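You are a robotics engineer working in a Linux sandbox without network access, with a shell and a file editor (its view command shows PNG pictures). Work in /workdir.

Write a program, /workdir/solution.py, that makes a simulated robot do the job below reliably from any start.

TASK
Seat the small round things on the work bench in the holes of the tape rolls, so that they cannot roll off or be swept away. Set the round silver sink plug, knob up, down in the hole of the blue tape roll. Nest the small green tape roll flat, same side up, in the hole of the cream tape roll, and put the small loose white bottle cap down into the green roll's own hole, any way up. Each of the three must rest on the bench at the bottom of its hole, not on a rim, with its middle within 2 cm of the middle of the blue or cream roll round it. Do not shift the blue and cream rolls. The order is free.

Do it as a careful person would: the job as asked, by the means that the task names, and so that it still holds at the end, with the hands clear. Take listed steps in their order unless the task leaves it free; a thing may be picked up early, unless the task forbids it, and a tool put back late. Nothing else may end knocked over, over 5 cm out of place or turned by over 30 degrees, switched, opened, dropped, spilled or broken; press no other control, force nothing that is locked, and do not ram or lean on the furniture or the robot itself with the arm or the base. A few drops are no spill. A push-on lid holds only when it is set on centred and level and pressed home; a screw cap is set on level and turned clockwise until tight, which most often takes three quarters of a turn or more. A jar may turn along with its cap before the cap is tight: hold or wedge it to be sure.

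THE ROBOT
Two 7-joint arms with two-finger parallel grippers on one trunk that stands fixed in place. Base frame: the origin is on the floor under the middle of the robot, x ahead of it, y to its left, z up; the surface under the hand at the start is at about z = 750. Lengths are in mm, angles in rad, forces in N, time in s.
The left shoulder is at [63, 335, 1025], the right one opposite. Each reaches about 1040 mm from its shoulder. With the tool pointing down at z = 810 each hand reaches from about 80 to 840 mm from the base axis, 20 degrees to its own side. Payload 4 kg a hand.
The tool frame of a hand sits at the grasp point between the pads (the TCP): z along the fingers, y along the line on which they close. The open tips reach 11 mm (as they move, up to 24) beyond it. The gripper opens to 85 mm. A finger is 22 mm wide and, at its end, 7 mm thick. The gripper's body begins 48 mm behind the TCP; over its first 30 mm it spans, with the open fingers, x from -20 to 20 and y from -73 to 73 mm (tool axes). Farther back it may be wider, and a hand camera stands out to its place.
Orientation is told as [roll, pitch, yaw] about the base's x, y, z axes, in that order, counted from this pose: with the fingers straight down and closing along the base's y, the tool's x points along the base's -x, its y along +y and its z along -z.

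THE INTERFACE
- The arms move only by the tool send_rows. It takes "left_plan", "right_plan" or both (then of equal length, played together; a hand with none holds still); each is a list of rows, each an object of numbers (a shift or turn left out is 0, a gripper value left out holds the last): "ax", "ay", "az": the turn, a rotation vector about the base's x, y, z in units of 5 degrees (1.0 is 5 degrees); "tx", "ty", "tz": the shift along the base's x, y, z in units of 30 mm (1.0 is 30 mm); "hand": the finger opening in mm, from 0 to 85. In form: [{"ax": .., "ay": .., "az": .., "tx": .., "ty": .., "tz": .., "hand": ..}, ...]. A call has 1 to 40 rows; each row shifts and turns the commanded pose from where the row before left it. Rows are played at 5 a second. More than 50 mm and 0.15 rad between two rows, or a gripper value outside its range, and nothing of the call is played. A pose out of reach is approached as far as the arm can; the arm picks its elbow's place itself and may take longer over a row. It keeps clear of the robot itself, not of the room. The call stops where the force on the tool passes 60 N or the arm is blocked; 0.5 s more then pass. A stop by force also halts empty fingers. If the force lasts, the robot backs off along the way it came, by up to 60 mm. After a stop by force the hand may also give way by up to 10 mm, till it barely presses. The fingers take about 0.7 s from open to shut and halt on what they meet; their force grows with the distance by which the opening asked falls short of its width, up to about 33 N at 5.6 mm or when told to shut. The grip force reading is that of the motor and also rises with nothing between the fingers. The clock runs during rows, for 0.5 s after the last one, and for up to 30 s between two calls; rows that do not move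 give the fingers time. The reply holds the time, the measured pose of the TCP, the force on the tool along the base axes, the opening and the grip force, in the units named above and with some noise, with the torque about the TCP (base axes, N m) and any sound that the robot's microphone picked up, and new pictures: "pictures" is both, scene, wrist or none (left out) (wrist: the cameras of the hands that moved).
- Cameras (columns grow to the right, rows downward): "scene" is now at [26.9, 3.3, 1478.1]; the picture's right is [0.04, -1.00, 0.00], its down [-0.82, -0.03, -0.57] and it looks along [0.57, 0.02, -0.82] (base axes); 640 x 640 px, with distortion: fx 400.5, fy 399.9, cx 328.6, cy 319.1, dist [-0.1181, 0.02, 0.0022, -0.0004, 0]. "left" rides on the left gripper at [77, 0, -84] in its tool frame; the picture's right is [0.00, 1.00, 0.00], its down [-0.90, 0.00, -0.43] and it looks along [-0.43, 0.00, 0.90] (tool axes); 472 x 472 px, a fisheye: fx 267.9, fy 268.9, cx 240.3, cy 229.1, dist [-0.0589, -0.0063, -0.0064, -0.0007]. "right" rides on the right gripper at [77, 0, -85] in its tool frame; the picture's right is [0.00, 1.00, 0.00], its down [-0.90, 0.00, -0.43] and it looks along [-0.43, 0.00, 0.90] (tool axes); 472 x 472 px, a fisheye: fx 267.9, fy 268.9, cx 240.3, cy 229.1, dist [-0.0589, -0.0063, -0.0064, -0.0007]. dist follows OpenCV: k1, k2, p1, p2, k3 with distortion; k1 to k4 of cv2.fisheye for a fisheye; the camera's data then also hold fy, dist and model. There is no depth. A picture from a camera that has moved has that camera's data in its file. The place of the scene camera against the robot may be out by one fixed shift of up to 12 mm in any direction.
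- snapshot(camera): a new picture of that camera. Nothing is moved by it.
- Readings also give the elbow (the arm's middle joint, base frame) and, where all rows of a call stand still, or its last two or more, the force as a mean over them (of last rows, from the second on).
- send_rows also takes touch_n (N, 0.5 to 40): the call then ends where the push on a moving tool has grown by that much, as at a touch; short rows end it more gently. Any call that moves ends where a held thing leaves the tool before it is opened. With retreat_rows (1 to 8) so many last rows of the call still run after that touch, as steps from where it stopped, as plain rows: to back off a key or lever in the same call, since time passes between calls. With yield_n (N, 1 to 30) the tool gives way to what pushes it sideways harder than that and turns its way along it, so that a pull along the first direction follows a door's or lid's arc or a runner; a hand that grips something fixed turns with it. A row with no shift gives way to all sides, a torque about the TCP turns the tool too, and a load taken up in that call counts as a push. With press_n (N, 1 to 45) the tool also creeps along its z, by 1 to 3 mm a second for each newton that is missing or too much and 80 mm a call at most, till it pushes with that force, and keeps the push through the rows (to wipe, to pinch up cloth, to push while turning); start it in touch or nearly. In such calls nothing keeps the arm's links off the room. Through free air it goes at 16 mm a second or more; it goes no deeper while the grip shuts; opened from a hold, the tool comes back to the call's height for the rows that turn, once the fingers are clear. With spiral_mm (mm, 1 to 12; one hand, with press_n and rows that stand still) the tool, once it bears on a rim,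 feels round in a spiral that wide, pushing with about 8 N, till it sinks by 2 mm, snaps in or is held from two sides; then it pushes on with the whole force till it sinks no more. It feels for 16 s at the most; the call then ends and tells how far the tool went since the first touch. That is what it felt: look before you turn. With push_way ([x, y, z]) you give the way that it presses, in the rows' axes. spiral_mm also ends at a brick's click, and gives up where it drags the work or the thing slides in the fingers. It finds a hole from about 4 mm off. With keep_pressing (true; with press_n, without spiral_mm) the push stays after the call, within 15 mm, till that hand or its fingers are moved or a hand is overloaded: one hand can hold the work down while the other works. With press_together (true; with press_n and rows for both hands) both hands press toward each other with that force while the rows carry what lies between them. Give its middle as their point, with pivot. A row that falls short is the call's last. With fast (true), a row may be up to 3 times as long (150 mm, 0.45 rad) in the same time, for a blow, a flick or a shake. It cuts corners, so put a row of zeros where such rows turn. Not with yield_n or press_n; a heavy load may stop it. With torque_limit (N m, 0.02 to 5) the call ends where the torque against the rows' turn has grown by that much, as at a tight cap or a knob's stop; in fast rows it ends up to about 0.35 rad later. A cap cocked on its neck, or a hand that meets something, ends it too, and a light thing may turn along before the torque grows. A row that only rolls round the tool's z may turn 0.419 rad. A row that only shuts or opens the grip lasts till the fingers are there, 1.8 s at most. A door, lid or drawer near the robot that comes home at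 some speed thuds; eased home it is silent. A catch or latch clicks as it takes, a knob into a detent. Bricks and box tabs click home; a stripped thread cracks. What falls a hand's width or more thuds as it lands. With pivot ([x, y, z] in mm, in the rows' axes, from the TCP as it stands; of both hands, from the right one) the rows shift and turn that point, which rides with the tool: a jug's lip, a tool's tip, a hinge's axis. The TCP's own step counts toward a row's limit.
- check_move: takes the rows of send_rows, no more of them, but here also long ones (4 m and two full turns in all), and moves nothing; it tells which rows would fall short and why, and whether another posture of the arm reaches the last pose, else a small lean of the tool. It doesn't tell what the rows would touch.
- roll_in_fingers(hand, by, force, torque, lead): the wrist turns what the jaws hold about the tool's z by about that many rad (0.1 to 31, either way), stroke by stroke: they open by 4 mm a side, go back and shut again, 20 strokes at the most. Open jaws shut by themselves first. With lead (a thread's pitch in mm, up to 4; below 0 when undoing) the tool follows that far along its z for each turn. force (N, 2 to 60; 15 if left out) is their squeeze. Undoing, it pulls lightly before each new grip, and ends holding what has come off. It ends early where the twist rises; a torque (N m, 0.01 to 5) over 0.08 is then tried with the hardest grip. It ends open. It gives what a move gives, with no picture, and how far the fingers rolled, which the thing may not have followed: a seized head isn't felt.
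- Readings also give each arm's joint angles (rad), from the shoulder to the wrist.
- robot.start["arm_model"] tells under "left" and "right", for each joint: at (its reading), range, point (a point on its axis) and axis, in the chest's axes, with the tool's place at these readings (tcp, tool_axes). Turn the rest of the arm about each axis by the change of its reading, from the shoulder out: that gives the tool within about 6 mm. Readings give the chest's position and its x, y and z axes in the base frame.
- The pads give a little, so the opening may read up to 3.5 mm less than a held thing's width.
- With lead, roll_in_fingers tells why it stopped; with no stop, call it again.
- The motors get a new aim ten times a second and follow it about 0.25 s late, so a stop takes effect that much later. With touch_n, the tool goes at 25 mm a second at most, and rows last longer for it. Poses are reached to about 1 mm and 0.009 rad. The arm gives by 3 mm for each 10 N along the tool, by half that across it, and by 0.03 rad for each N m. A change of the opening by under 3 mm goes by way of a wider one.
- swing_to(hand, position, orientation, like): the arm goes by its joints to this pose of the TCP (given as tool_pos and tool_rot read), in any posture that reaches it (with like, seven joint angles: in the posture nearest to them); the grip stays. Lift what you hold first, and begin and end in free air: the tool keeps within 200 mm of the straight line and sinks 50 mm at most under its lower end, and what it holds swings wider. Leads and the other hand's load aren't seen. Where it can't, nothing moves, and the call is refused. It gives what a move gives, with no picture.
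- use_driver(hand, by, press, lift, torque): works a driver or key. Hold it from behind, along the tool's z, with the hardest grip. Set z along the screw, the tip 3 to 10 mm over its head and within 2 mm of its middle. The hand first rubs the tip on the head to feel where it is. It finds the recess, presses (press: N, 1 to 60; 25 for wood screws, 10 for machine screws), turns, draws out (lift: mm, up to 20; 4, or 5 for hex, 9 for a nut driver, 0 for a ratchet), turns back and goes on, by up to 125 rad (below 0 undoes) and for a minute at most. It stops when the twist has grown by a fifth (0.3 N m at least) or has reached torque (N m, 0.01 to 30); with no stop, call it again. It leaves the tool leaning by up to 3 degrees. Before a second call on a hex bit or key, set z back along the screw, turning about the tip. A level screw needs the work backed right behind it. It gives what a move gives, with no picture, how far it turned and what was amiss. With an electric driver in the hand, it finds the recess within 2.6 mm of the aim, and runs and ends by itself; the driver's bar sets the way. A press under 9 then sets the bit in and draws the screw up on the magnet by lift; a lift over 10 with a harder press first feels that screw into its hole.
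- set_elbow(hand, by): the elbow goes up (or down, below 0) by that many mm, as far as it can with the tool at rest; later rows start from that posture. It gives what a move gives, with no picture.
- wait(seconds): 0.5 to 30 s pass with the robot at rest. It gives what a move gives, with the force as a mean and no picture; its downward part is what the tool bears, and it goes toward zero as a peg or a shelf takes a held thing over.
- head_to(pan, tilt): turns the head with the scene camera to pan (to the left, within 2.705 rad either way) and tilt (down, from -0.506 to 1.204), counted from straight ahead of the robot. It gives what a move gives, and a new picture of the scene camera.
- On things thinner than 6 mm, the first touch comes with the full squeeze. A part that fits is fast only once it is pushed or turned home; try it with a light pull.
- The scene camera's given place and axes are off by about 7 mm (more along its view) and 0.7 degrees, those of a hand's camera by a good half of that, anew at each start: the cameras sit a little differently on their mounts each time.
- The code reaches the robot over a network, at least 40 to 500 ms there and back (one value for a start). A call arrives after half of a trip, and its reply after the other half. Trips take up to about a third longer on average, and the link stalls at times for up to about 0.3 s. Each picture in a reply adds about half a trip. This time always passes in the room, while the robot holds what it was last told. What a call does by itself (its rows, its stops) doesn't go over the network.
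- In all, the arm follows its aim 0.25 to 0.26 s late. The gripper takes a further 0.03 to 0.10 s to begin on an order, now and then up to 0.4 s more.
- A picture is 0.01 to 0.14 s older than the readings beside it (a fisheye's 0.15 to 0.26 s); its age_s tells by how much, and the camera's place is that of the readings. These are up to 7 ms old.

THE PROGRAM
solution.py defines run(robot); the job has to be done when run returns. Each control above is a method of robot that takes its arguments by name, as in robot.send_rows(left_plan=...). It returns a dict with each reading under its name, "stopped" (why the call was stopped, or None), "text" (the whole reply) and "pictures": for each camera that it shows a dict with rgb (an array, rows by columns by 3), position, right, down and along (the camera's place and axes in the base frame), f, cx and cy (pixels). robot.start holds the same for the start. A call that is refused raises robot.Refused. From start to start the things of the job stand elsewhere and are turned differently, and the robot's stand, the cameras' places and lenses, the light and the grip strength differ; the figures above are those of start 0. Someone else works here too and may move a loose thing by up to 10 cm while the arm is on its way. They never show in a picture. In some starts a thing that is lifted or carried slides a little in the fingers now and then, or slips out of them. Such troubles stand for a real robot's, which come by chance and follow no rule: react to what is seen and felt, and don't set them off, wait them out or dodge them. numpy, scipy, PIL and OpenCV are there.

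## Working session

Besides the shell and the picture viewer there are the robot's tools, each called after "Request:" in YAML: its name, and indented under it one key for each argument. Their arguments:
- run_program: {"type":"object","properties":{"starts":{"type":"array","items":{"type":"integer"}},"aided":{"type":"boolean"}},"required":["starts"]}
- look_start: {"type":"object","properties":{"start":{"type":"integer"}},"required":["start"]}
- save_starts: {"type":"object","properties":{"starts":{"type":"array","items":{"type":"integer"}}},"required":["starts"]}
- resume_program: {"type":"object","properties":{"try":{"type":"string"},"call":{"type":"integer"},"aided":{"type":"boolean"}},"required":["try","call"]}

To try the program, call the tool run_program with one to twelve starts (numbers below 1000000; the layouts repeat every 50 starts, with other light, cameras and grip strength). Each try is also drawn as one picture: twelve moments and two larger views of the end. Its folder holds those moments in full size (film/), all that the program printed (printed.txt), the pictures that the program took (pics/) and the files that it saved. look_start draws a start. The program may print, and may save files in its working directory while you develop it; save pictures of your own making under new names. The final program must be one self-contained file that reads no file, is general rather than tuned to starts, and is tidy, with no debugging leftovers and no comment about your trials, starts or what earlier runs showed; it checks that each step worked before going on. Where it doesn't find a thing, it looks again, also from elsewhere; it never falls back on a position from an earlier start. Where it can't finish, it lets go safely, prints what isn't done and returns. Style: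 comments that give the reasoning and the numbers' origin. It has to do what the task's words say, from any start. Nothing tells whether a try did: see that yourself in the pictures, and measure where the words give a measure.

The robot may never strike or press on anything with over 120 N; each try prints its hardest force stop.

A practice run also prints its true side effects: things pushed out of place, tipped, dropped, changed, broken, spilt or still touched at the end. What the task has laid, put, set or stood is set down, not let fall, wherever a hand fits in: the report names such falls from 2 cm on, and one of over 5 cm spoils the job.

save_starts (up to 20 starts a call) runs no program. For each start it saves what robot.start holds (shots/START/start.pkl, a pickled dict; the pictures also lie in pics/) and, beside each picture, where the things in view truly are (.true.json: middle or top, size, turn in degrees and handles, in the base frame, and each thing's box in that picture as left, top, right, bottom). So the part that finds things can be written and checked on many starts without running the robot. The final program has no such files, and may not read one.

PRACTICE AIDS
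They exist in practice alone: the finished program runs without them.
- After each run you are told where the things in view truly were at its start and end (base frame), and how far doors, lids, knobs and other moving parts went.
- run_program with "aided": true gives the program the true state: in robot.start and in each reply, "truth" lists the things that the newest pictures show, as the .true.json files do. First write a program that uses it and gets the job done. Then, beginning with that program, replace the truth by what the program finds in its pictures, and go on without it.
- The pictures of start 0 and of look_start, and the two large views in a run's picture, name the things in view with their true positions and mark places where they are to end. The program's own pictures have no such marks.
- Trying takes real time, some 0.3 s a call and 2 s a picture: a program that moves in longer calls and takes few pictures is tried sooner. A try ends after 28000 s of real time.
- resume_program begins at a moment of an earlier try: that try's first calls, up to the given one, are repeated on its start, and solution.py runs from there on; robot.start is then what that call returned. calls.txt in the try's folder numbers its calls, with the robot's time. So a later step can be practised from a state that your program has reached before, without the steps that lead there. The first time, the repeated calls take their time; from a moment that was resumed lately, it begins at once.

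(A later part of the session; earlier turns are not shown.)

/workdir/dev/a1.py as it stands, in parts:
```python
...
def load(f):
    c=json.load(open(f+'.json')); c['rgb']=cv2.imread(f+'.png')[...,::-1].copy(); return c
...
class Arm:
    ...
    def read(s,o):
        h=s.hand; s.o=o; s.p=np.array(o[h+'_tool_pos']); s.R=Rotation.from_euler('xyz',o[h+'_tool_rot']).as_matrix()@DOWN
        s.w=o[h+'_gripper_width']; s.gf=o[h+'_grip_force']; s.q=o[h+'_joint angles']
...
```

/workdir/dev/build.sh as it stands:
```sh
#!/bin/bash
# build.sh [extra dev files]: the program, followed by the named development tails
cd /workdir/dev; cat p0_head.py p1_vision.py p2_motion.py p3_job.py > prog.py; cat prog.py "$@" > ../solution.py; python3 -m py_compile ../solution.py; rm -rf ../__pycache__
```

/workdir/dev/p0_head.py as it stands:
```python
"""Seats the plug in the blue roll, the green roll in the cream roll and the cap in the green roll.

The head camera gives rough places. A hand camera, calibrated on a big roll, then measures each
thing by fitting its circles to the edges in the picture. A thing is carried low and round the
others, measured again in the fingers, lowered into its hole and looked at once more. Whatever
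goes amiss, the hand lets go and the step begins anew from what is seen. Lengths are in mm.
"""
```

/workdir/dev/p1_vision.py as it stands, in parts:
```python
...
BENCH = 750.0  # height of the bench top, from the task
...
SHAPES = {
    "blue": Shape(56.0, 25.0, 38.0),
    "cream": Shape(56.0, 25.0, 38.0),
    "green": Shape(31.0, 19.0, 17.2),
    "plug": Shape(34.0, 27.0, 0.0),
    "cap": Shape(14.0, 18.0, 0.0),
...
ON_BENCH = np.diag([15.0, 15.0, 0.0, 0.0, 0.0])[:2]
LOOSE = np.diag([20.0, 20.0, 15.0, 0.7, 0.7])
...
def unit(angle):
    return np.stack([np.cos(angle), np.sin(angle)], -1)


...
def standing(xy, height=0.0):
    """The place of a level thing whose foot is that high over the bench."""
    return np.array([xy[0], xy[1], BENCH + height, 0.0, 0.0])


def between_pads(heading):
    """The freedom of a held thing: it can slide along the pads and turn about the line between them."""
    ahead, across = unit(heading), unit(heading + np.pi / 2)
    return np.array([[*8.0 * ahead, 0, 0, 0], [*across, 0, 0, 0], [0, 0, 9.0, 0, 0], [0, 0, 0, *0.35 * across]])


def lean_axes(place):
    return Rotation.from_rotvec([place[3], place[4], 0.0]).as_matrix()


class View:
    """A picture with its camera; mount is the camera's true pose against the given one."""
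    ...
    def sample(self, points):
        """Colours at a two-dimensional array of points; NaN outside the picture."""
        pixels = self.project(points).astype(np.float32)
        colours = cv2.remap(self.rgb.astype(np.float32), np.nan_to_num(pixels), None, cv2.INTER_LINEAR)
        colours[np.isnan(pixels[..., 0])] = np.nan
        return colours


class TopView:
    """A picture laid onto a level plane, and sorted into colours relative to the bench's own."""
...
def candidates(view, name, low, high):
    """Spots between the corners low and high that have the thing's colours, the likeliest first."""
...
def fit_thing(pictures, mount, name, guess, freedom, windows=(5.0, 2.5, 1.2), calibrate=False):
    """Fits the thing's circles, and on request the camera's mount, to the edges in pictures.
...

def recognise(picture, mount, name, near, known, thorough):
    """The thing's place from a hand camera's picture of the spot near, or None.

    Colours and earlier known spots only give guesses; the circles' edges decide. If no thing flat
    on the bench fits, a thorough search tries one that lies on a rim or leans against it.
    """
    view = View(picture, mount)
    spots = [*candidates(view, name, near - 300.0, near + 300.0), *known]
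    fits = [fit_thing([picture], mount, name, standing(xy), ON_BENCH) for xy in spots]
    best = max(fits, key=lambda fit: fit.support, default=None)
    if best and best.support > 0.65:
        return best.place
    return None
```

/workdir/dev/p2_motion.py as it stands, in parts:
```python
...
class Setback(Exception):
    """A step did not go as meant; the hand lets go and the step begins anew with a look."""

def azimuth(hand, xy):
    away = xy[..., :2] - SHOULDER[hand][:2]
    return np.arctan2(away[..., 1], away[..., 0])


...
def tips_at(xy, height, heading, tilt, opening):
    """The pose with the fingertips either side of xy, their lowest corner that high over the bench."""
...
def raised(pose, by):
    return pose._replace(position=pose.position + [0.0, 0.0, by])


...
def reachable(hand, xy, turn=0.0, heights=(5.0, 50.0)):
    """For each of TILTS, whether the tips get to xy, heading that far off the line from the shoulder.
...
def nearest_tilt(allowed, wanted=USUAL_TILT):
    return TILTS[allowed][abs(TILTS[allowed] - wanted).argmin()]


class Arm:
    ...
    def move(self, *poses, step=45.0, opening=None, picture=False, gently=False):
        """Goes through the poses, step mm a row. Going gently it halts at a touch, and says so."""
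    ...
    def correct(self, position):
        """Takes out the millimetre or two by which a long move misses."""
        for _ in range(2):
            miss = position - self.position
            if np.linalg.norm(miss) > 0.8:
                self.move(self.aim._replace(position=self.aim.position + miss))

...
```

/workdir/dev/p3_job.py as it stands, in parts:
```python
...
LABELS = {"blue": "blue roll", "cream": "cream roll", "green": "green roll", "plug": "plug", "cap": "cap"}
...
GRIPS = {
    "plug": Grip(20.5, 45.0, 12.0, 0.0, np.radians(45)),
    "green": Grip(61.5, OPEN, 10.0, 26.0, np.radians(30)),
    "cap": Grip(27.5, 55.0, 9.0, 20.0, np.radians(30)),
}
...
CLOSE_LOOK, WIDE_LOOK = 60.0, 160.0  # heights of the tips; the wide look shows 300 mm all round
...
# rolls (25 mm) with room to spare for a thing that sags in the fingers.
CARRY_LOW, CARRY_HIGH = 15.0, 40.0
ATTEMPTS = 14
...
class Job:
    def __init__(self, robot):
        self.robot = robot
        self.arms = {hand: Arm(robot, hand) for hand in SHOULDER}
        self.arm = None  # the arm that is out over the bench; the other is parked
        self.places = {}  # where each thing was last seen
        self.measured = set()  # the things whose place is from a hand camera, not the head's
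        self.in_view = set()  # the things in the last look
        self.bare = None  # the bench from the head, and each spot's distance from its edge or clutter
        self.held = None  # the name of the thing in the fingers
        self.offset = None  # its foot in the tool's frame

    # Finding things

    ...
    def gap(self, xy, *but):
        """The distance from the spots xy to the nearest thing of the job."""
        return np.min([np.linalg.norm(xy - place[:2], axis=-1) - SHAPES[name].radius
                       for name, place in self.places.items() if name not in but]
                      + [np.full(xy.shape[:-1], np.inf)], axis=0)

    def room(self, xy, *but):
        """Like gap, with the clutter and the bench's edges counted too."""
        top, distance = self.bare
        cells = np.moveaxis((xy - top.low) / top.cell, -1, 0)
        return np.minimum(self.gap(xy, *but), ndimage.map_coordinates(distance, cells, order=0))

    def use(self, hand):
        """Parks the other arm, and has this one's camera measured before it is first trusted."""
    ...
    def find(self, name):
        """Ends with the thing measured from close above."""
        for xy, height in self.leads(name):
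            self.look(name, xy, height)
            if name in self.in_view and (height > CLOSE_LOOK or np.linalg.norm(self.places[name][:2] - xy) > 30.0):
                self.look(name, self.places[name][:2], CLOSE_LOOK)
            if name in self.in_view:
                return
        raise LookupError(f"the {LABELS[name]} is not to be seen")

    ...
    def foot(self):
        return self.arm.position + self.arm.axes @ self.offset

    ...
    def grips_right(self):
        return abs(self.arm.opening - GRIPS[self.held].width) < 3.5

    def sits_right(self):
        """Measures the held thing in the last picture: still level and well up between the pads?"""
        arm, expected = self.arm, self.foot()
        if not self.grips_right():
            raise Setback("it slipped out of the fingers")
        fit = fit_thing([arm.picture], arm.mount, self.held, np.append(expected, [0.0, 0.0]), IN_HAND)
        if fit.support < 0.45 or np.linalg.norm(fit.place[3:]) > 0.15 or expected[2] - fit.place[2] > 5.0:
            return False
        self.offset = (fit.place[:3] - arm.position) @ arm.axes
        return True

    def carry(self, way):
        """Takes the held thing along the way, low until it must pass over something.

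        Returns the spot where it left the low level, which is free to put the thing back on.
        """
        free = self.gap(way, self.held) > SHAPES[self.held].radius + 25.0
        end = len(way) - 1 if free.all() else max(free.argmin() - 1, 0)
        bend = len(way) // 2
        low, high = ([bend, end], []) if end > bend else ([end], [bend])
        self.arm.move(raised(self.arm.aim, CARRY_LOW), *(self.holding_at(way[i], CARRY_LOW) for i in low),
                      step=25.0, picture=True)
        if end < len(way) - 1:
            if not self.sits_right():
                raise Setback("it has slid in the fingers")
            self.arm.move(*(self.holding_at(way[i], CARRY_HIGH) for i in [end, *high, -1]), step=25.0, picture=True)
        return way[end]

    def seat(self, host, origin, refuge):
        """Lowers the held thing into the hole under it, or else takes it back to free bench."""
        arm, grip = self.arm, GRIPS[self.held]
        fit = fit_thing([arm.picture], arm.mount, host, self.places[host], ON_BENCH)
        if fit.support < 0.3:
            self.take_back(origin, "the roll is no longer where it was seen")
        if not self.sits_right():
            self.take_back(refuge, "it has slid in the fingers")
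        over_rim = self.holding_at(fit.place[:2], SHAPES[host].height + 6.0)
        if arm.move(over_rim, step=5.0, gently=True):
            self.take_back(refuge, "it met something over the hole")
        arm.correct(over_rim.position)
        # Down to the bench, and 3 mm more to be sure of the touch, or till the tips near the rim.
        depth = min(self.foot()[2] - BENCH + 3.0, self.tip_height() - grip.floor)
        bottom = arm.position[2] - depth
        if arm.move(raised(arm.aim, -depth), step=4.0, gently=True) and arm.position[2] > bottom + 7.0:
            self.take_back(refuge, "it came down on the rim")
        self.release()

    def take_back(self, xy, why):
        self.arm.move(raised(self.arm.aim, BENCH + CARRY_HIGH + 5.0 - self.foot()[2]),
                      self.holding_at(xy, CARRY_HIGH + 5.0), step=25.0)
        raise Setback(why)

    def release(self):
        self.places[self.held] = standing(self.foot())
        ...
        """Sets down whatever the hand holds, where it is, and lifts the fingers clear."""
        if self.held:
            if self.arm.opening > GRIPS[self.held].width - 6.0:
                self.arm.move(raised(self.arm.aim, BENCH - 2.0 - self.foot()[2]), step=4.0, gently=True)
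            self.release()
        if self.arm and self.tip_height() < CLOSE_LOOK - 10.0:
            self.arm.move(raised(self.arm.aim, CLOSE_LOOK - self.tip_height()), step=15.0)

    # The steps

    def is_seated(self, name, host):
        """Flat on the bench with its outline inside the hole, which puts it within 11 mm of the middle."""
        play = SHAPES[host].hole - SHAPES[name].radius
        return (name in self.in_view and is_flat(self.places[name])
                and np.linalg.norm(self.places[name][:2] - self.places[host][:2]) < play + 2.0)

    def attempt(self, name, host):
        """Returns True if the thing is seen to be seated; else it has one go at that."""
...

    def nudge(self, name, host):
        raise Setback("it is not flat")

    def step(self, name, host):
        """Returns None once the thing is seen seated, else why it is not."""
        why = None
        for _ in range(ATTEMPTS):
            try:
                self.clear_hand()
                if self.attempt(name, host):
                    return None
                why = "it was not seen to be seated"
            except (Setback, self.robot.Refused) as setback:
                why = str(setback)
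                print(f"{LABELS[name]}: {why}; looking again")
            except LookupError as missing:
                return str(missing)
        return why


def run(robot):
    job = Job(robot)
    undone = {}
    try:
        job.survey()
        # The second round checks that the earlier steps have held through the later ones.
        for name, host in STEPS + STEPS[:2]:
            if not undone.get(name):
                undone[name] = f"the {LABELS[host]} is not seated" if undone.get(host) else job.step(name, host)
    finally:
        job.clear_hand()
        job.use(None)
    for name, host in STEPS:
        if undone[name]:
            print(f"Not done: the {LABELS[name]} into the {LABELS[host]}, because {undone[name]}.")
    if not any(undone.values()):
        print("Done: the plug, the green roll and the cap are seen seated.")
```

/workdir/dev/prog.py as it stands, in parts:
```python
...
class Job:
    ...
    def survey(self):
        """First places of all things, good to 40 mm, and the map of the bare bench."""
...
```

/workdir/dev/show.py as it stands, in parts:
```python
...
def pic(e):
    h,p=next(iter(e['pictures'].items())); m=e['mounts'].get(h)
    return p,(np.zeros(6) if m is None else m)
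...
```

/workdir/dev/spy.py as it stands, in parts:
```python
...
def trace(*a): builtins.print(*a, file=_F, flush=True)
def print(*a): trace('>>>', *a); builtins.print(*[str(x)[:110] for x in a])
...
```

```bash
cd /workdir; python3 - <<'EOF'
p='/workdir/dev/p1_vision.py'; s=open(p).read()
a=s.index('def between_pads'); b=s.index('def lean_axes')
s=s[:a]+'''def between_pads(heading):
    """The freedom of a held thing: the pads fix it sideways, but it can slide along them and down."""
    return np.array([[*8.0 * unit(heading), 0, 0, 0], [*unit(heading + np.pi / 2), 0, 0, 0], [0, 0, 9.0, 0, 0]])


'''+s[b:]
a=s.index('def recognise')
s=s[:a]+'''def cap_on_its_side(view, xy):
    """The cap's place if the pale blob at the spot is its 28 by 18 mm side view, else None."""
    shape = SHAPES["cap"]
    top = TopView(view, xy - 60.0, xy + 60.0, shape.radius, 0.5)
    blobs = ndimage.label(top.share["pale"] > 0.5)[0]
    label = np.bincount(blobs[np.linalg.norm(top.xy - xy, axis=-1) < 10.0], minlength=2)[1:].argmax() + 1
    points = top.xy[blobs == label].astype(np.float32)
    if len(points) * top.cell**2 < 300.0:
        return None
    middle, sides, degrees = cv2.minAreaRect(points)
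    axis = np.radians(degrees + 90.0 * (sides[1] < sides[0]))
    if not (16.0 < min(sides) < 24.0 < max(sides) < 32.0):
        return None
    return np.array([*middle - unit(axis) * shape.height / 2, BENCH + shape.radius, *unit(axis + np.pi / 2) * np.pi / 2])


def recognise(picture, mount, name, near, known, thorough):
    """The thing's place from a hand camera's picture of the spot near, or None.

    Colours and the known spots only give guesses; the circles' edges decide. If nothing flat on
    the bench fits, a thorough search tries what a slip can leave: on a rim, or on its side.
    """
    view = View(picture, mount)
    spots = [*candidates(view, name, near - 300.0, near + 300.0), *known]
    flat = [fit_thing([picture], mount, name, standing(xy), ON_BENCH) for xy in spots]
    best = max(flat, key=lambda fit: fit.support, default=None)
    if best is None or best.support > 0.65 or not thorough or name not in GRIPS:
        return best.place if best and best.support > 0.65 else None
    perched = []
    for xy in spots:
        for height in (12.0, 25.0):
            under = xy + (view.position[:2] - xy) * height / (view.position[2] - BENCH)
            perched.append(fit_thing([picture], mount, name, standing(under, height), LOOSE, (8.0, 5.0, 2.5, 1.2)))
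    best = max(perched, key=lambda fit: fit.support)
    if best.support > 0.65:
        return best.place
    lying = (cap_on_its_side(view, xy) for xy in spots if name == "cap")
    return next((place for place in lying if place is not None), None)
'''
open(p,'w').write(s)

p='/workdir/dev/p3_job.py'; s=open(p).read()
a=s.index('    def sits_right'); b=s.index('    def carry')
s=s[:a]+'''    def sits_right(self):
        """Measures the held thing in the last picture: has it slid no more than can be made up for?"""
        arm, expected = self.arm, self.foot()
        if not self.grips_right():
            raise Setback("it slipped out of the fingers")
        # The cap is too small to show its height by its size, and in the hand's shadow it may not
        # show at all; but however it hangs, it clears the rims, and the touch guards its way in.
        is_cap = self.held == "cap"
        freedom = between_pads(arm.aim.heading)[: 2 if is_cap else 3]
        fit = fit_thing([arm.picture], arm.mount, self.held, np.append(expected, [0.0, 0.0]), freedom)
        if fit.support < 0.5:
            return is_cap
        # Nothing slides upward, and believing so would take it over the rims too low.
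        slide = np.minimum(fit.place[:3] - expected, [np.inf, np.inf, 0.0])
        self.offset = self.offset + slide @ arm.axes
        return np.linalg.norm(slide) < 5.0

'''+s[b:]
a=s.index('    def nudge'); b=s.index('    def step')
s=s[:a]+s[b:]
s=s.replace('''    # The steps
''','''    def nudge(self, name, host):
        """Pushes a thing that a slip has left on a rim or on its side, till it drops flat."""
        shape, axis = SHAPES[name], lean_axes(self.places[name])[:, 2]
        middle = self.places[name][:2] + axis[:2] * shape.height / 2
        roll = min(("blue", "cream"), key=lambda roll: np.linalg.norm(self.places.get(roll, [np.inf] * 2)[:2] - middle))
        outward = middle - self.places[roll][:2]
        heights = (SHAPES[roll].height + 2.0,) * 2
        if abs(axis[2]) < 0.1:
            # Brushed forward and upward, the cap tips over its far edge after 11 mm.
            way = max(axis[:2], -axis[:2], key=lambda way: self.room(middle + 30.0 * way, name))
            start, end, heights = middle - 14.0 * way, middle + 8.0 * way, (10.0, 28.0)
        elif np.linalg.norm(outward) < SHAPES[roll].radius and self.gap(self.places[host][:2], *{*SHAPES} - {roll}) < 0:
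            way = (self.places[host][:2] - middle) / np.linalg.norm(self.places[host][:2] - middle)
            start = middle - (shape.radius + 7.0) * way
            end = self.places[host][:2] - (SHAPES[host].hole + shape.radius) / 2 * way
        else:
            way = outward / np.linalg.norm(outward)
            start = middle - (shape.radius + 7.0) * way
            end = self.places[roll][:2] + (SHAPES[roll].radius + 6.0) * way
        # The shut tips are 22 by 14 mm; one of their flat sides is turned to face the way.
        arm = self.arm
        quarters, turn = np.divmod(np.arctan2(way[1], way[0]) - azimuth(arm.hand, middle) + np.pi / 4, np.pi / 2)
        turn -= np.pi / 4
        tilts = reachable(arm.hand, np.array([start, end]), turn).all(0)
        if not tilts.any():
            raise Hopeless(f"the {LABELS[name]} lies askew out of reach")
        start, end = (tips_at(xy - (7.0 if quarters % 2 else 11.0) * way, height, azimuth(arm.hand, middle) + turn,
                              nearest_tilt(tilts, 0.0), 0.0) for xy, height in zip((start, end), heights))
        arm.move(raised(start, CLOSE_LOOK - heights[0]), opening=0.0, picture=True)
        if arm.move(start, step=5.0, gently=True):
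            raise Setback("the fingers met something on their way down")
        arm.correct(start.position)
        arm.move(end, step=4.0, gently=True)

    # The steps
''')
s=s.replace("raise LookupError(","raise Hopeless(").replace("except LookupError as missing:\n                return str(missing)","except Hopeless as reason:\n                return str(reason)")
s=s.replace('''        if fit.support < 0.3:
            self.take_back(origin, "the roll is no longer where it was seen")
''','''        if fit.support < 0.3:
            # Once, someone may have moved it. If it happens again, the hand may be what moves it.
            self.rolls_missed += 1
            self.take_back(origin, (Hopeless if self.rolls_missed > 1 else Setback)("the roll has moved"))
''')
s=s.replace('self.take_back(refuge, "it has slid in the fingers")','self.take_back(refuge, Setback("it has slid in the fingers"))')
s=s.replace('self.take_back(refuge, "it met something over the hole")','self.take_back(refuge, Setback("it met something over the hole"))')
s=s.replace('self.take_back(refuge, "it came down on the rim")','self.take_back(refuge, Setback("it came down on the rim"))')
s=s.replace('''        raise Setback(why)

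    def release''','''        raise why

    def release''')
s=s.replace('''        self.offset = None  # its foot in the tool's frame
''','''        self.offset = None  # its foot in the tool's frame
        self.rolls_missed = 0  # how often a hole was gone when a thing arrived over it
''')
s=s.replace("CARRY_LOW, CARRY_HIGH = 15.0, 40.0","CARRY_LOW, CARRY_HIGH = 15.0, 41.0")
open(p,'w').write(s)
p='/workdir/dev/p2_motion.py'; s=open(p).read()
s=s.replace('''def azimuth(''','''class Hopeless(Exception):
    """Another attempt at the step would be of no use."""


def azimuth(''',1)
open(p,'w').write(s)
EOF
dev/build.sh spy.py; cat > dev/tr.sh <<'EOF'
#!/bin/bash
sed -e 's/ q \[[^]]*\]//' /workdir/runs/$1/trace.txt | cut -c1-${2:-160}
EOF
chmod +x dev/tr.sh
```

```text
(no output)
```

Request:
run_program:
  starts: [1,8,3,11]
  aided: true

```text
start 1: the program ran to its end; ended at 138 s after 50 calls; force stops 0; side effects: none; picture: runs/008_start1/film.png
truly, at the start (base frame, mm): plug middle [824.0, 317.0, 763.0], turned 129.0 degrees; work bench top [1027.0, 67.0, 750.0], turned -135.0 degrees; insulating tape middle [747.0, 118.0, 759.0], turned 155.0 degrees; yellow oil bottle cap middle [750.0, 14.0, 759.0], turned -135.0 degrees; masking tape middle [431.0, -67.0, 762.0], turned -135.0 degrees; masking tape middle [575.0, -29.0, 762.0], turned -135.0 degrees; grey buffing cloth middle [717.0, -368.0, 759.0]; yellow glue pack middle [805.0, -441.0, 881.0], turned -133.0 degrees; yellow polishing cloth middle [836.0, -223.0, 754.0]; orange applicator sponge middle [863.0, -144.0, 762.0]
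truly, at the end (base frame, mm): plug middle [432.0, -67.0, 763.0], turned 83.0 degrees; work bench top [1027.0, 67.0, 750.0], turned -135.0 degrees; insulating tape middle [579.0, -25.0, 759.0], turned 127.0 degrees; yellow oil bottle cap middle [582.0, -23.0, 759.0], turned -146.0 degrees; matt black helmet middle [349.0, -670.0, 764.0], turned -45.0 degrees; white glaze bottle cap middle [816.0, -523.0, 883.0], turned -135.0 degrees; yellow glue pack middle [805.0, -441.0, 881.0], turned -133.0 degrees; yellow oil bottle middle [789.0, -496.0, 821.0], turned -135.0 degrees; grey buffing cloth middle [717.0, -368.0, 759.0]; matt black helmet visor middle [278.0, -740.0, 734.0], turned to -0.0 degrees (shut 0.0, open 75.0); brown compound tub lid middle [839.0, -467.0, 860.0], turned -135.0 degrees
truly, parts that move: matt black helmet visor turns from 0 (shut) to 75 (open) degrees: -0 at the start, -0 to -0 on the way, -0 at the end; black and yellow helmet visor turns from 0 (shut) to 75 (open) degrees: -0 at the start, -0 to -0 on the way, -0 at the end; grey helmet visor turns from 0 (shut) to 75 (open) degrees: -0 at the start, -0 to -0 on the way, -0 at the end; white helmet visor turns from 0 (shut) to 75 (open) degrees: -0 at the start, -0 to -0 on the way, -0 at the end
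Done: the plug, the green roll and the cap are seen seated.

start 8: the program ran to its end; ended at 187 s after 68 calls; force stops 0; side effects: none; picture: runs/008_start8/film.png
truly, at the start (base frame, mm): plug middle [768.0, 178.0, 763.0], turned -122.0 degrees; work bench top [1027.0, 67.0, 750.0], turned -135.0 degrees; insulating tape middle [737.0, 277.0, 759.0], turned 51.0 degrees; yellow oil bottle cap middle [750.0, 14.0, 759.0], turned -135.0 degrees; masking tape middle [595.0, -190.0, 762.0], turned -135.0 degrees; masking tape middle [605.0, 37.0, 762.0], turned -135.0 degrees
truly, at the end (base frame, mm): plug middle [594.0, -189.0, 763.0], turned -152.0 degrees; work bench top [1027.0, 67.0, 750.0], turned -135.0 degrees; insulating tape middle [607.0, 38.0, 759.0], turned 26.0 degrees; yellow oil bottle cap middle [607.0, 39.0, 759.0], turned -139.0 degrees; matt black helmet middle [349.0, -670.0, 764.0], turned -45.0 degrees; white glaze bottle cap middle [816.0, -523.0, 883.0], turned -135.0 degrees; yellow glue pack middle [805.0, -441.0, 881.0], turned -133.0 degrees; yellow oil bottle middle [789.0, -496.0, 821.0], turned -135.0 degrees; grey buffing cloth middle [717.0, -368.0, 759.0]; matt black helmet visor middle [278.0, -740.0, 734.0], turned to -0.0 degrees (shut 0.0, open 75.0); brown compound tub lid middle [839.0, -467.0, 860.0], turned -135.0 degrees
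truly, parts that move: matt black helmet visor turns from 0 (shut) to 75 (open) degrees: -0 at the start, -0 to -0 on the way, -0 at the end; grey helmet visor turns from 0 (shut) to 75 (open) degrees: -0 at the start, -0 to -0 on the way, -0 at the end; white helmet visor turns from 0 (shut) to 75 (open) degrees: -0 at the start, -0 to -0 on the way, -0 at the end
plug: stopped in row 9 (left hand): the held thing left the tool; the commanded pose is now the measured one; 
plug: it is no longer where it was seen; looking again
Done: the plug, the green roll and the cap are seen seated.

start 3: the program ran to its end; ended at 183 s after 71 calls; force stops 0; side effects: none; picture: runs/008_start3/film.png
truly, at the start (base frame, mm): plug middle [712.0, 718.0, 763.0], turned 58.0 degrees; work bench top [779.0, 674.0, 750.0], turned -90.0 degrees; insulating tape middle [489.0, 601.0, 759.0], turned -49.0 degrees; yellow oil bottle cap middle [620.0, 440.0, 759.0], turned -90.0 degrees; masking tape middle [569.0, 154.0, 762.0], turned -90.0 degrees; masking tape middle [464.0, 343.0, 762.0], turned -90.0 degrees; grey helmet visor middle [788.0, 843.0, 860.0], turned to -0.0 degrees (shut 0.0, open 75.0)
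truly, at the end (base frame, mm): plug middle [463.0, 343.0, 763.0], turned 33.0 degrees; work bench top [779.0, 674.0, 750.0], turned -90.0 degrees; insulating tape middle [569.0, 149.0, 759.0], turned -91.0 degrees; yellow oil bottle cap middle [566.0, 149.0, 759.0], turned -121.0 degrees
truly, parts that move: grey helmet visor turns from 0 (shut) to 75 (open) degrees: -0 at the start, -0 to -0 on the way, -0 at the end; white helmet visor turns from 0 (shut) to 75 (open) degrees: -0 at the start, -0 to -0 on the way, -0 at the end; black and yellow helmet visor turns from 0 (shut) to 75 (open) degrees: -0 at the start, -0 to -0 on the way, -0 at the end
green roll: stopped in row 11 (left hand): the held thing left the tool; the commanded pose is now the measure
Done: the plug, the green roll and the cap are seen seated.

start 11: the program ran to its end; ended at 169 s after 67 calls; force stops 0; side effects: none; picture: runs/008_start11/film.png
truly, at the start (base frame, mm): plug middle [991.0, -15.0, 763.0], turned -154.0 degrees; work bench top [1027.0, -3.0, 750.0], turned -135.0 degrees; insulating tape middle [898.0, 211.0, 759.0], turned 94.0 degrees; yellow oil bottle cap middle [750.0, -56.0, 759.0], turned -135.0 degrees; masking tape middle [669.0, 132.0, 762.0], turned -135.0 degrees; masking tape middle [602.0, -249.0, 762.0], turned -135.0 degrees; grey buffing cloth middle [717.0, -439.0, 759.0]
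truly, at the end (base frame, mm): plug middle [601.0, -249.0, 763.0], turned -164.0 degrees; work bench top [1027.0, -3.0, 750.0], turned -135.0 degrees; insulating tape middle [667.0, 132.0, 759.0], turned 87.0 degrees; yellow oil bottle cap middle [669.0, 134.0, 759.0], turned -132.0 degrees; matt black helmet middle [349.0, -740.0, 764.0], turned -45.0 degrees; yellow glue pack middle [805.0, -511.0, 881.0], turned -133.0 degrees; white glaze bottle cap middle [816.0, -594.0, 883.0], turned -135.0 degrees; grey buffing cloth middle [717.0, -439.0, 759.0]; yellow oil bottle middle [789.0, -566.0, 821.0], turned -135.0 degrees; masking tape middle [602.0, -249.0, 762.0], turned -135.0 degrees; brown compound tub lid middle [839.0, -538.0, 860.0], turned -135.0 degrees
truly, parts that move: white helmet visor turns from 0 (shut) to 75 (open) degrees: -0 at the start, -0 to -0 on the way, -0 at the end; black and yellow helmet visor turns from 0 (shut) to 75 (open) degrees: -0 at the start, -0 to -0 on the way, -0 at the end; grey helmet visor turns from 0 (shut) to 75 (open) degrees: -0 at the start, -0 to -0 on the way, -0 at the end
Done: the plug, the green roll and the cap are seen seated.
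```

```bash
cd /workdir; dev/tr.sh 008_start8 | sed -n '12,75p'; echo; dev/tr.sh 008_start3 | grep -E 'fit|truth|plan|route|>>>|stopped|sound|mount|cpu'; echo; dev/tr.sh 008_start11 | grep -E 'fit|truth|plan|route|>>>|stopped|sound|mount|cpu'
```

```text
  8   37.2 l look       n13 [ 570.4 -151.9  927.8] w 85.3 0.1  
    look blue 160.0 cap [-0.  1.  0.] blue [0.  0.1]
  9   40.1 l look       n6  [ 563.5 -158.2  825.9] w 85.3 0.1  
    look blue 60.0 blue [-0.6 -0. ]
 10   44.5 l look       n13 [730.9 202.9 926.6] w 85.3 0.0  
    look plug 160.0 plug [-0.1  0.9  0.5] cap [-0.  1.  0.] green [0.4 0.1 0.5]
 11   47.5 l look       n6  [724.8 188.8 826.4] w 85.3 0.1  
    look plug 60.0 plug [-0.3  0.5  0.5] cap [-0.  1.  0.] green [0.4 0.1 0.5]
    plan ('plug', 'blue') left 0 25 True
 12   50.3 l pick       n4  [763.8 181.5 824.7] w 45.2 0.1  
      fit plug sup 0.9 moved [0.3 0.  0. ] lean [0. 0.] err [0.  0.6 0.5] 0
 13   53.0 l pick       n8  [763.6 179.4 790. ] w 45.2 0.0  
 14   54.1 l pick       n1  [763.9 179.6 788. ] w 45.2 0.0  
 15   56.2 l pick       n1  [763.9 179.4 788.3] w 19.8 20.0  
    route [768.  178.6] [830.   0.] [ 594.4 -190. ]
 16   58.7 l carry      n10 [804.1  64.7 804.5] w 12.7 0.1 stopped in row 9 (left hand): the held thing left the tool; the commanded p 
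          truth plug ((782.0, 137.0, 763.0), 0)
>>> plug: stopped in row 9 (left hand): the held thing left the tool; the commanded pose is now the measured one; looking again
 17   60.3 l clear_hand n1  [804.4  65.5 804.4] w 32.9 0.1  
 18   61.8 l clear_hand n3  [803.8  66.7 836.6] w 32.9 0.0  
    plan ('plug', 'blue') left 0 25 True
 19   64.9 l look       n11 [ 561.2 -158.8  825.2] w 85.1 0.0  
    look blue 60.0 blue [-0.3  0.1]
 20   68.6 l look       n10 [766.3  80.  823.5] w 85.1 0.1  
          truth plug ((843.0, 64.0, 763.0), 0)
    look plug 60.0 plug [-16.5  21.    0.5] cap [-0.  1.  0.]
    plan ('plug', 'blue') left 0 25 True
 21   71.6 l pick       n5  [822.1  86.7 823.3] w 45.4 0.0  
      fit plug sup 0.12 moved [ 1.1 -2.3  0. ] lean [0. 0.] err [-15.4  18.7   0.5] 0
>>> plug: it is no longer where it was seen; looking again
 22   73.2 l clear_hand n1  [821.7  86.4 834.4] w 45.4 0.1  
    plan ('plug', 'blue') left 0 25 True
 23   76.3 l look       n11 [ 561.3 -157.9  825.4] w 85.2 0.0  
    look blue 60.0 blue [-0.4 -0.1]
 24   81.0 l look       n11 [782.9  98.8 823.9] w 85.2 0.1  
    look plug 60.0 plug [-0.5  0.4  0.5] cap [-0.  1.  0.]
    plan ('plug', 'blue') left 0 25 True
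 25   84.3 l pick       n5  [836.8  66.8 823.2] w 45.5 0.0  
      fit plug sup 0.83 moved [0.8 0.  0. ] lean [0. 0.] err [0.3 0.4 0.5] 0
 26   87.1 l pick       n8  [839.4  66.2 788.5] w 45.5 0.1  
 27   89.2 l pick       n1  [839.   66.1 789.4] w 20.0 19.7  
    route [843.3  64.4] [810. -40.] [ 594.6 -190.1]
 28   93.1 l carry      n15 [ 688.9 -117.   803.3] w 20.0 19.5  
          truth plug ((692.0, -120.0, 778.0), 1)
      fit plug sup 0.74 moved [-0.7 -0.1 -0.2] lean [0. 0.] err [-0.2  0.  -0.8] 1
 29   96.3 l carry      n10 [ 590.4 -187.1  829.9] w 20.0 19.8  
          truth plug ((593.0, -190.0, 804.0), 0)
      fit blue sup 0.61 moved [-0.   0.2  0. ] lean [0. 0.] err [-0.5  0.1] 
      fit plug sup 0.69 moved [ 0.1 -0.  -0.2] lean [0. 0.] err [ 0.  -0.4 -0.4] 0
 30   97.8 l seat       n2  [ 591.2 -186.8  820.5] w 20.0 20.0  
 31  100.9 l seat       n9  [ 590.9 -185.8  789.2] w 20.0 19.7 stopped in row 9 (left hand): the force on the tool changed by as much as w 
 32  102.2 l seat       n1  [ 590.9 -185.8  789.1] w 32.0 0.0  
 33  103.9 l clear_hand n4  [ 590.7 -186.4  836.3] w 32.0 0.0  
 34  105.7 l look       n4  [ 562.3 -159.6  824.5] w 85.4 0.1  
          truth plug ((594.0, -189.0, 763.0), 0)
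    look blue 60.0 plug [-0.5 -0.1  0.5] blue [-0.3 -0.3]
    plan ('green', 'cream') left 0 25 True
 35  109.5 l look       n8  [567.4  58.4 824.6] w 85.4 0.1  
    look cream 60.0 cap [-0.  1.  0.] cream [ 0.1 -0.2] blue [-0.3 -0.3]
 36  113.8 l look       n9  [695.9 281.6 823.8] w 85.4 0.1  
    look green 60.0 green [ 0.4 -0.6  0.5]
    plan ('green', 'cream') left 0 25 True
 37  116.9 l pick       n4  [735.4 277.2 815.3] w 85.4 0.0  
      fit green sup 0.99 moved [-0.1  0.   0. ] lean [0. 0.] err [ 0.3 -0.6  0.5] 0

    plan ('plug', 'blue') left 0 14 True
      fit blue sup 0.97 moved [ 2.  -1.4  0. ] lean [0. 0.] err [-0.  -0.4] 
    mount [ 0.3 -3.9 -0. ] [-3.8  3.6 -0. ]
          truth plug ((665.0, 665.0, 763.0), 0)
    plan ('plug', 'blue') left 0 13 True
      fit plug sup 0.99 moved [0.6 0.3 0. ] lean [0. 0.] err [ 1.  -0.4  0.5] 0
    route [666.  664.6] [510. 440.] [464.  342.6]
          truth plug ((517.0, 449.0, 778.0), 0)
      fit plug sup 0.79 moved [-0.3 -0.4 -0.5] lean [0. 0.] err [ 0.6  0.1 -0.2] 0
          truth plug ((465.0, 345.0, 804.0), 0)
      fit blue sup 0.63 moved [0.  0.1 0. ] lean [0. 0.] err [-0.  -0.3] 
      fit plug sup 0.71 moved [0.4 0.1 0.4] lean [0. 0.] err [ 1.3 -0.5  0.5] 0
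 24   73.7 l seat       n9  [462.  343.5 788.3] w 20.3 24.1 stopped in row 9 (left hand): the force on the tool changed by as much as w 
          truth plug ((463.0, 343.0, 763.0), 0)
    plan ('green', 'cream') left 0 25 True
    plan ('green', 'cream') left 0 25 True
      fit green sup 1.0 moved [-0.3 -0.3  0. ] lean [0. 0.] err [-0.  -0.4  0.5] 0
    route [489.  600.6] [610. 280.] [569.1 153.5]
 34   99.8 l carry      n11 [548.4 439.3 796.5] w 54.1 0.0 stopped in row 11 (left hand): the held thing left the tool; the commanded  
          truth green ((520.0, 521.0, 759.0), 0)
>>> green roll: stopped in row 11 (left hand): the held thing left the tool; the commanded pose is now the measured one; looking again
    plan ('green', 'cream') left 0 25 True
    plan ('green', 'cream') left 0 25 True
      fit green sup 0.99 moved [-0.3  0.1  0. ] lean [0. 0.] err [-0.3 -0.2  0.5] 0
    route [519.7 520.8] [610. 280.] [569.4 153.8]
          truth green ((550.0, 440.0, 775.0), 0)
      fit green sup 0.85 moved [0.4 0.  0.4] lean [0. 0.] err [-0.2 -0.   0.3] 0
          truth green ((570.0, 154.0, 802.0), 0)
      fit cream sup 0.58 moved [-0.3 -0.2  0. ] lean [0. 0.] err [ 0.1 -0.4] 
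      fit green sup 0.64 moved [ 0.7 -0.4  1.6] lean [0. 0.] err [0.4 0.1 1.6] 0
          truth green ((569.0, 149.0, 759.0), 0)
    plan ('cap', 'green') left 0 25 True
    plan ('cap', 'green') left 0 25 True
      fit cap sup 0.85 moved [-0.1  0.2  0. ] lean [0. 0.] err [ 0.2 -0.1  0. ] 0
    route [620.2 439.9] [594.9 294.4] [569.6 148.8]
          truth cap ((588.0, 252.0, 775.0), 0)
      fit cap sup 0.68 moved [ 0.2 -0.1  0. ] lean [0. 0.] err [0.3 0.3 0.2] 0
          truth cap ((570.0, 150.0, 801.0), 0)
      fit green sup 0.61 moved [-0.2  0.2  0. ] lean [0. 0.] err [ 0.5 -0.1  0.5] 0
      fit cap sup 0.68 moved [0.  0.1 0. ] lean [0. 0.] err [ 0.2 -0.4 -0.4] 0
          truth cap ((566.0, 149.0, 759.0), 0)
>>> Done: the plug, the green roll and the cap are seen seated.
cpu 20.679152243 END {'plug': ((463.0, 343.0, 763.0), 0), 'green': ((569.0, 149.0, 759.0), 0), 'cap': ((566.0, 149.0, 759.0), 0)} [array([569., 154.]), array([4

    plan ('plug', 'blue') right 0 52 False
      fit blue sup 0.99 moved [-3.9 -1.   0. ] lean [0. 0.] err [0.1 0. ] 
    mount [-1.   2.9 -3.5] [ -2.4   7.  -13.3]
    plan ('plug', 'blue') right 0 55 False
      fit plug sup 0.86 moved [ 0.2 -0.2  0. ] lean [0. 0.] err [ 0.9 -0.7  0.5] 0
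    route [991.9 -15.7] [970.  20.] [850. -60.]
          truth plug ((850.0, -61.0, 779.0), 0)
 15   50.6 r clear_hand n5  [839.6 -64.4 785.3] w 20.3 42.5 stopped in row 5 (right hand): the force on the tool changed by as much as  
    plan ('plug', 'blue') right 0 25 True
          truth plug ((850.0, -61.0, 763.0), 0)
    plan ('plug', 'blue') right 0 25 True
      fit plug sup 0.88 moved [ 0.4 -0.2  0. ] lean [0. 0.] err [1.2 0.3 0.5] 0
    route [851.2 -60.7] [ 830. -100.] [ 602.2 -248.9]
          truth plug ((705.0, -180.0, 778.0), 0)
      fit plug sup 0.74 moved [ 0.1 -0.3 -0.3] lean [0. 0.] err [ 0.4 -0.1 -0.5] 0
          truth plug ((601.0, -250.0, 803.0), 0)
      fit blue sup 0.61 moved [ 0.1 -0.6  0. ] lean [0. 0.] err [ 0.3 -0.5] 
      fit plug sup 0.71 moved [0.1 0.1 0.1] lean [0. 0.] err [ 1.1 -0.1 -0.6] 0
 29   79.1 r seat       n9  [ 597.1 -249.3  788.6] w 20.4 42.4 stopped in row 9 (right hand): the force on the tool changed by as much as  
          truth plug ((601.0, -249.0, 763.0), 0)
    plan ('green', 'cream') left 0 25 True
      fit cream sup 1.0 moved [-1.5  2.8  0. ] lean [0. 0.] err [ 0.2 -0.1] 
    mount [-4.4 -1.6  3.2] [-6.1  8.1 -1.4]
    plan ('green', 'cream') left 0 25 True
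      fit green sup 0.99 moved [-0.1 -0.1  0. ] lean [0. 0.] err [ 0.3 -0.1  0.5] 0
    route [898.3 210.9] [783.7 171.3] [669.2 131.7]
          truth green ((779.0, 169.0, 776.0), 0)
      fit green sup 0.83 moved [0.1 0.4 0.6] lean [0. 0.] err [0.1 0.7 1.3] 0
          truth green ((669.0, 133.0, 803.0), 0)
      fit cream sup 0.63 moved [0.1 0.  0. ] lean [0. 0.] err [ 0.2 -0.3] 
      fit green sup 0.66 moved [ 0.3 -0.1  1.3] lean [0. 0.] err [0.4 0.4 1.8] 0
          truth green ((667.0, 132.0, 759.0), 0)
    plan ('cap', 'green') left 0 25 True
    plan ('cap', 'green') left 0 25 True
      fit cap sup 0.8 moved [-0.3 -0.2  0. ] lean [0. 0.] err [ 0.  -0.2  0. ] 0
    route [750.  -56.2] [708.7  38.2] [667.5 132.5]
          truth cap ((707.0, 41.0, 776.0), 1)
      fit cap sup 0.78 moved [-0.1  0.7  0. ] lean [0. 0.] err [0.4 0.7 0.1] 1
          truth cap ((668.0, 132.0, 800.0), 1)
      fit green sup 0.6 moved [-0.1  0.1  0. ] lean [0. 0.] err [0.3 0.6 0.5] 0
      fit cap sup 0.68 moved [0.3 0.1 0. ] lean [0. 0.] err [0.2 0.9 0.3] 1
          truth cap ((669.0, 134.0, 759.0), 0)
>>> Done: the plug, the green roll and the cap are seen seated.
cpu 15.327873337000002 END {'plug': ((601.0, -249.0, 763.0), 0), 'green': ((667.0, 132.0, 759.0), 0), 'cap': ((669.0, 134.0, 759.0), 0)} [array([669., 132.]), a
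```

View /workdir/runs/008_start3/film.png

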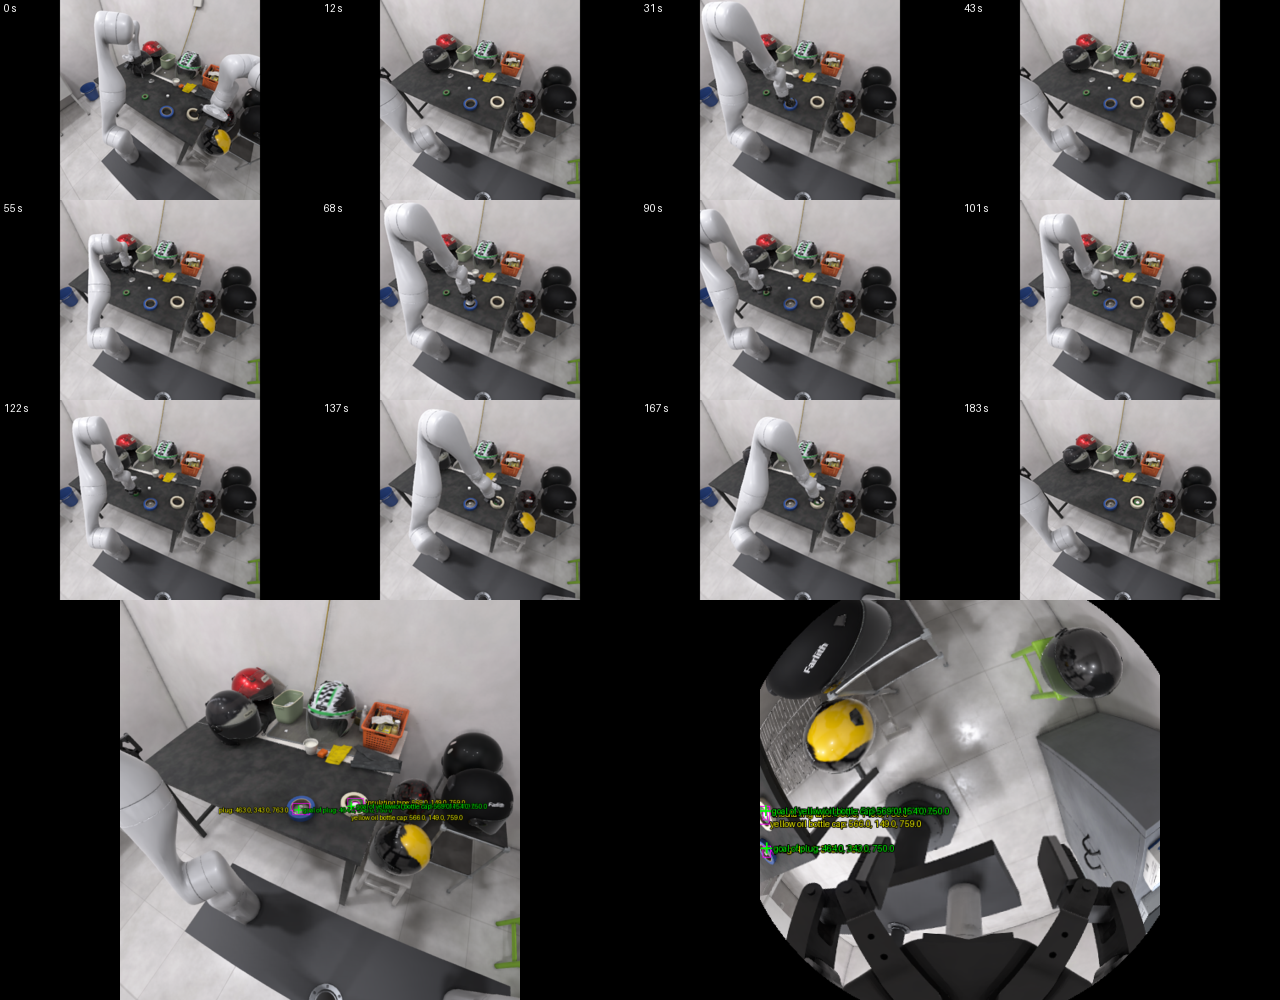

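```bash
cd /workdir; dev/tr.sh 008_start3 | sed -n '10,32p'; python3 - <<'EOF'
import sys,json; sys.path.insert(0,'/workdir/dev')
from show import *
L=pickle.load(open('/workdir/runs/008_start3/log.pkl','rb'))
p=L[0]['pictures']['scene']
j=Job.__new__(Job); j.places={}; j.head_view=lambda: View(p); j.survey(); top,d=j.bare
im=np.nan_to_num(View(p).sample(np.insert(top.xy,2,750,axis=-1))).astype(np.uint8)
im2=cv2.applyColorMap(np.clip(d*2,0,255).astype(np.uint8),cv2.COLORMAP_JET)
a=cv2.resize(np.hstack([im[::-1,::-1,::-1],im2[::-1,::-1]]),(1600,450))
b=np.hstack([cv2.resize(pic(e)[0]['rgb'][...,::-1],(400,400)) for e in L if e['n'] in (9,10,13,14)])
print([e['n'] for e in L][:14],b.shape)
cv2.imwrite('/workdir/dev/a.png',np.vstack([a,np.pad(b,((0,0),(0,1600-b.shape[1]),(0,0)))]))
for t in json.load(open('/workdir/shots/3/pics/000_scene.true.json')):
    if 'grey helmet' in t['name']: print(t)
EOF
```

```text
      fit blue sup 0.97 moved [ 2.  -1.4  0. ] lean [0. 0.] err [-0.  -0.4] 
    mount [ 0.3 -3.9 -0. ] [-3.8  3.6 -0. ]
  8   30.7 l look       n12 [420.7 342.9 823.2] w 85.3 0.1  
    look blue 60.0 blue [-0.  -0.4]
  9   34.7 l look       n13 [671.2 678.1 926.7] w 85.3 0.0  
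    look plug 160.0 plug [-0.  -0.8  0.5]
 10   37.5 l look       n6  [676.4 695.3 827.4] w 85.3 0.0  
          truth plug ((665.0, 665.0, 763.0), 0)
    look plug 60.0 
 11   43.0 l head_view  n15 [ 174.8  749.4 1078.9] w 85.3 0.1  
 12 head_to {'pan': 0.4115, 'tilt': 0.9}
 13   49.4 l look       n16 [627.2 627.4 924.8] w 85.3 0.1  
    look plug 160.0 green [-0.7 -0.   0.5] plug [ 0.5 -0.7  0.5]
 14   52.2 l look       n6  [629.  641.9 824.6] w 85.3 0.1  
    look plug 60.0 plug [ 0.4 -0.7  0.5]
    plan ('plug', 'blue') left 0 13 True
 15   55.1 l pick       n5  [665.3 663.3 824. ] w 45.1 0.1  
      fit plug sup 0.99 moved [0.6 0.3 0. ] lean [0. 0.] err [ 1.  -0.4  0.5] 0
 16   57.6 l pick       n8  [665.3 664.  787.6] w 45.1 0.1  
 17   58.6 l pick       n1  [664.5 663.9 788.2] w 45.1 0.0  
 18   60.5 l pick       n1  [664.5 663.7 788.3] w 20.3 24.8  
    route [666.  664.6] [510. 440.] [464.  342.6]
 19   64.3 l carry      n15 [516.4 449.1 803.1] w 20.3 24.3  
[3, 4, 5, 6, 7, 8, 9, 10, 12, 13, 14, 15, 19, 20] (400, 1600, 3)Traceback (most recent call last):
  File "<stdin>", line 13, in <module>
TypeError: string indices must be integers, not 'str'
```

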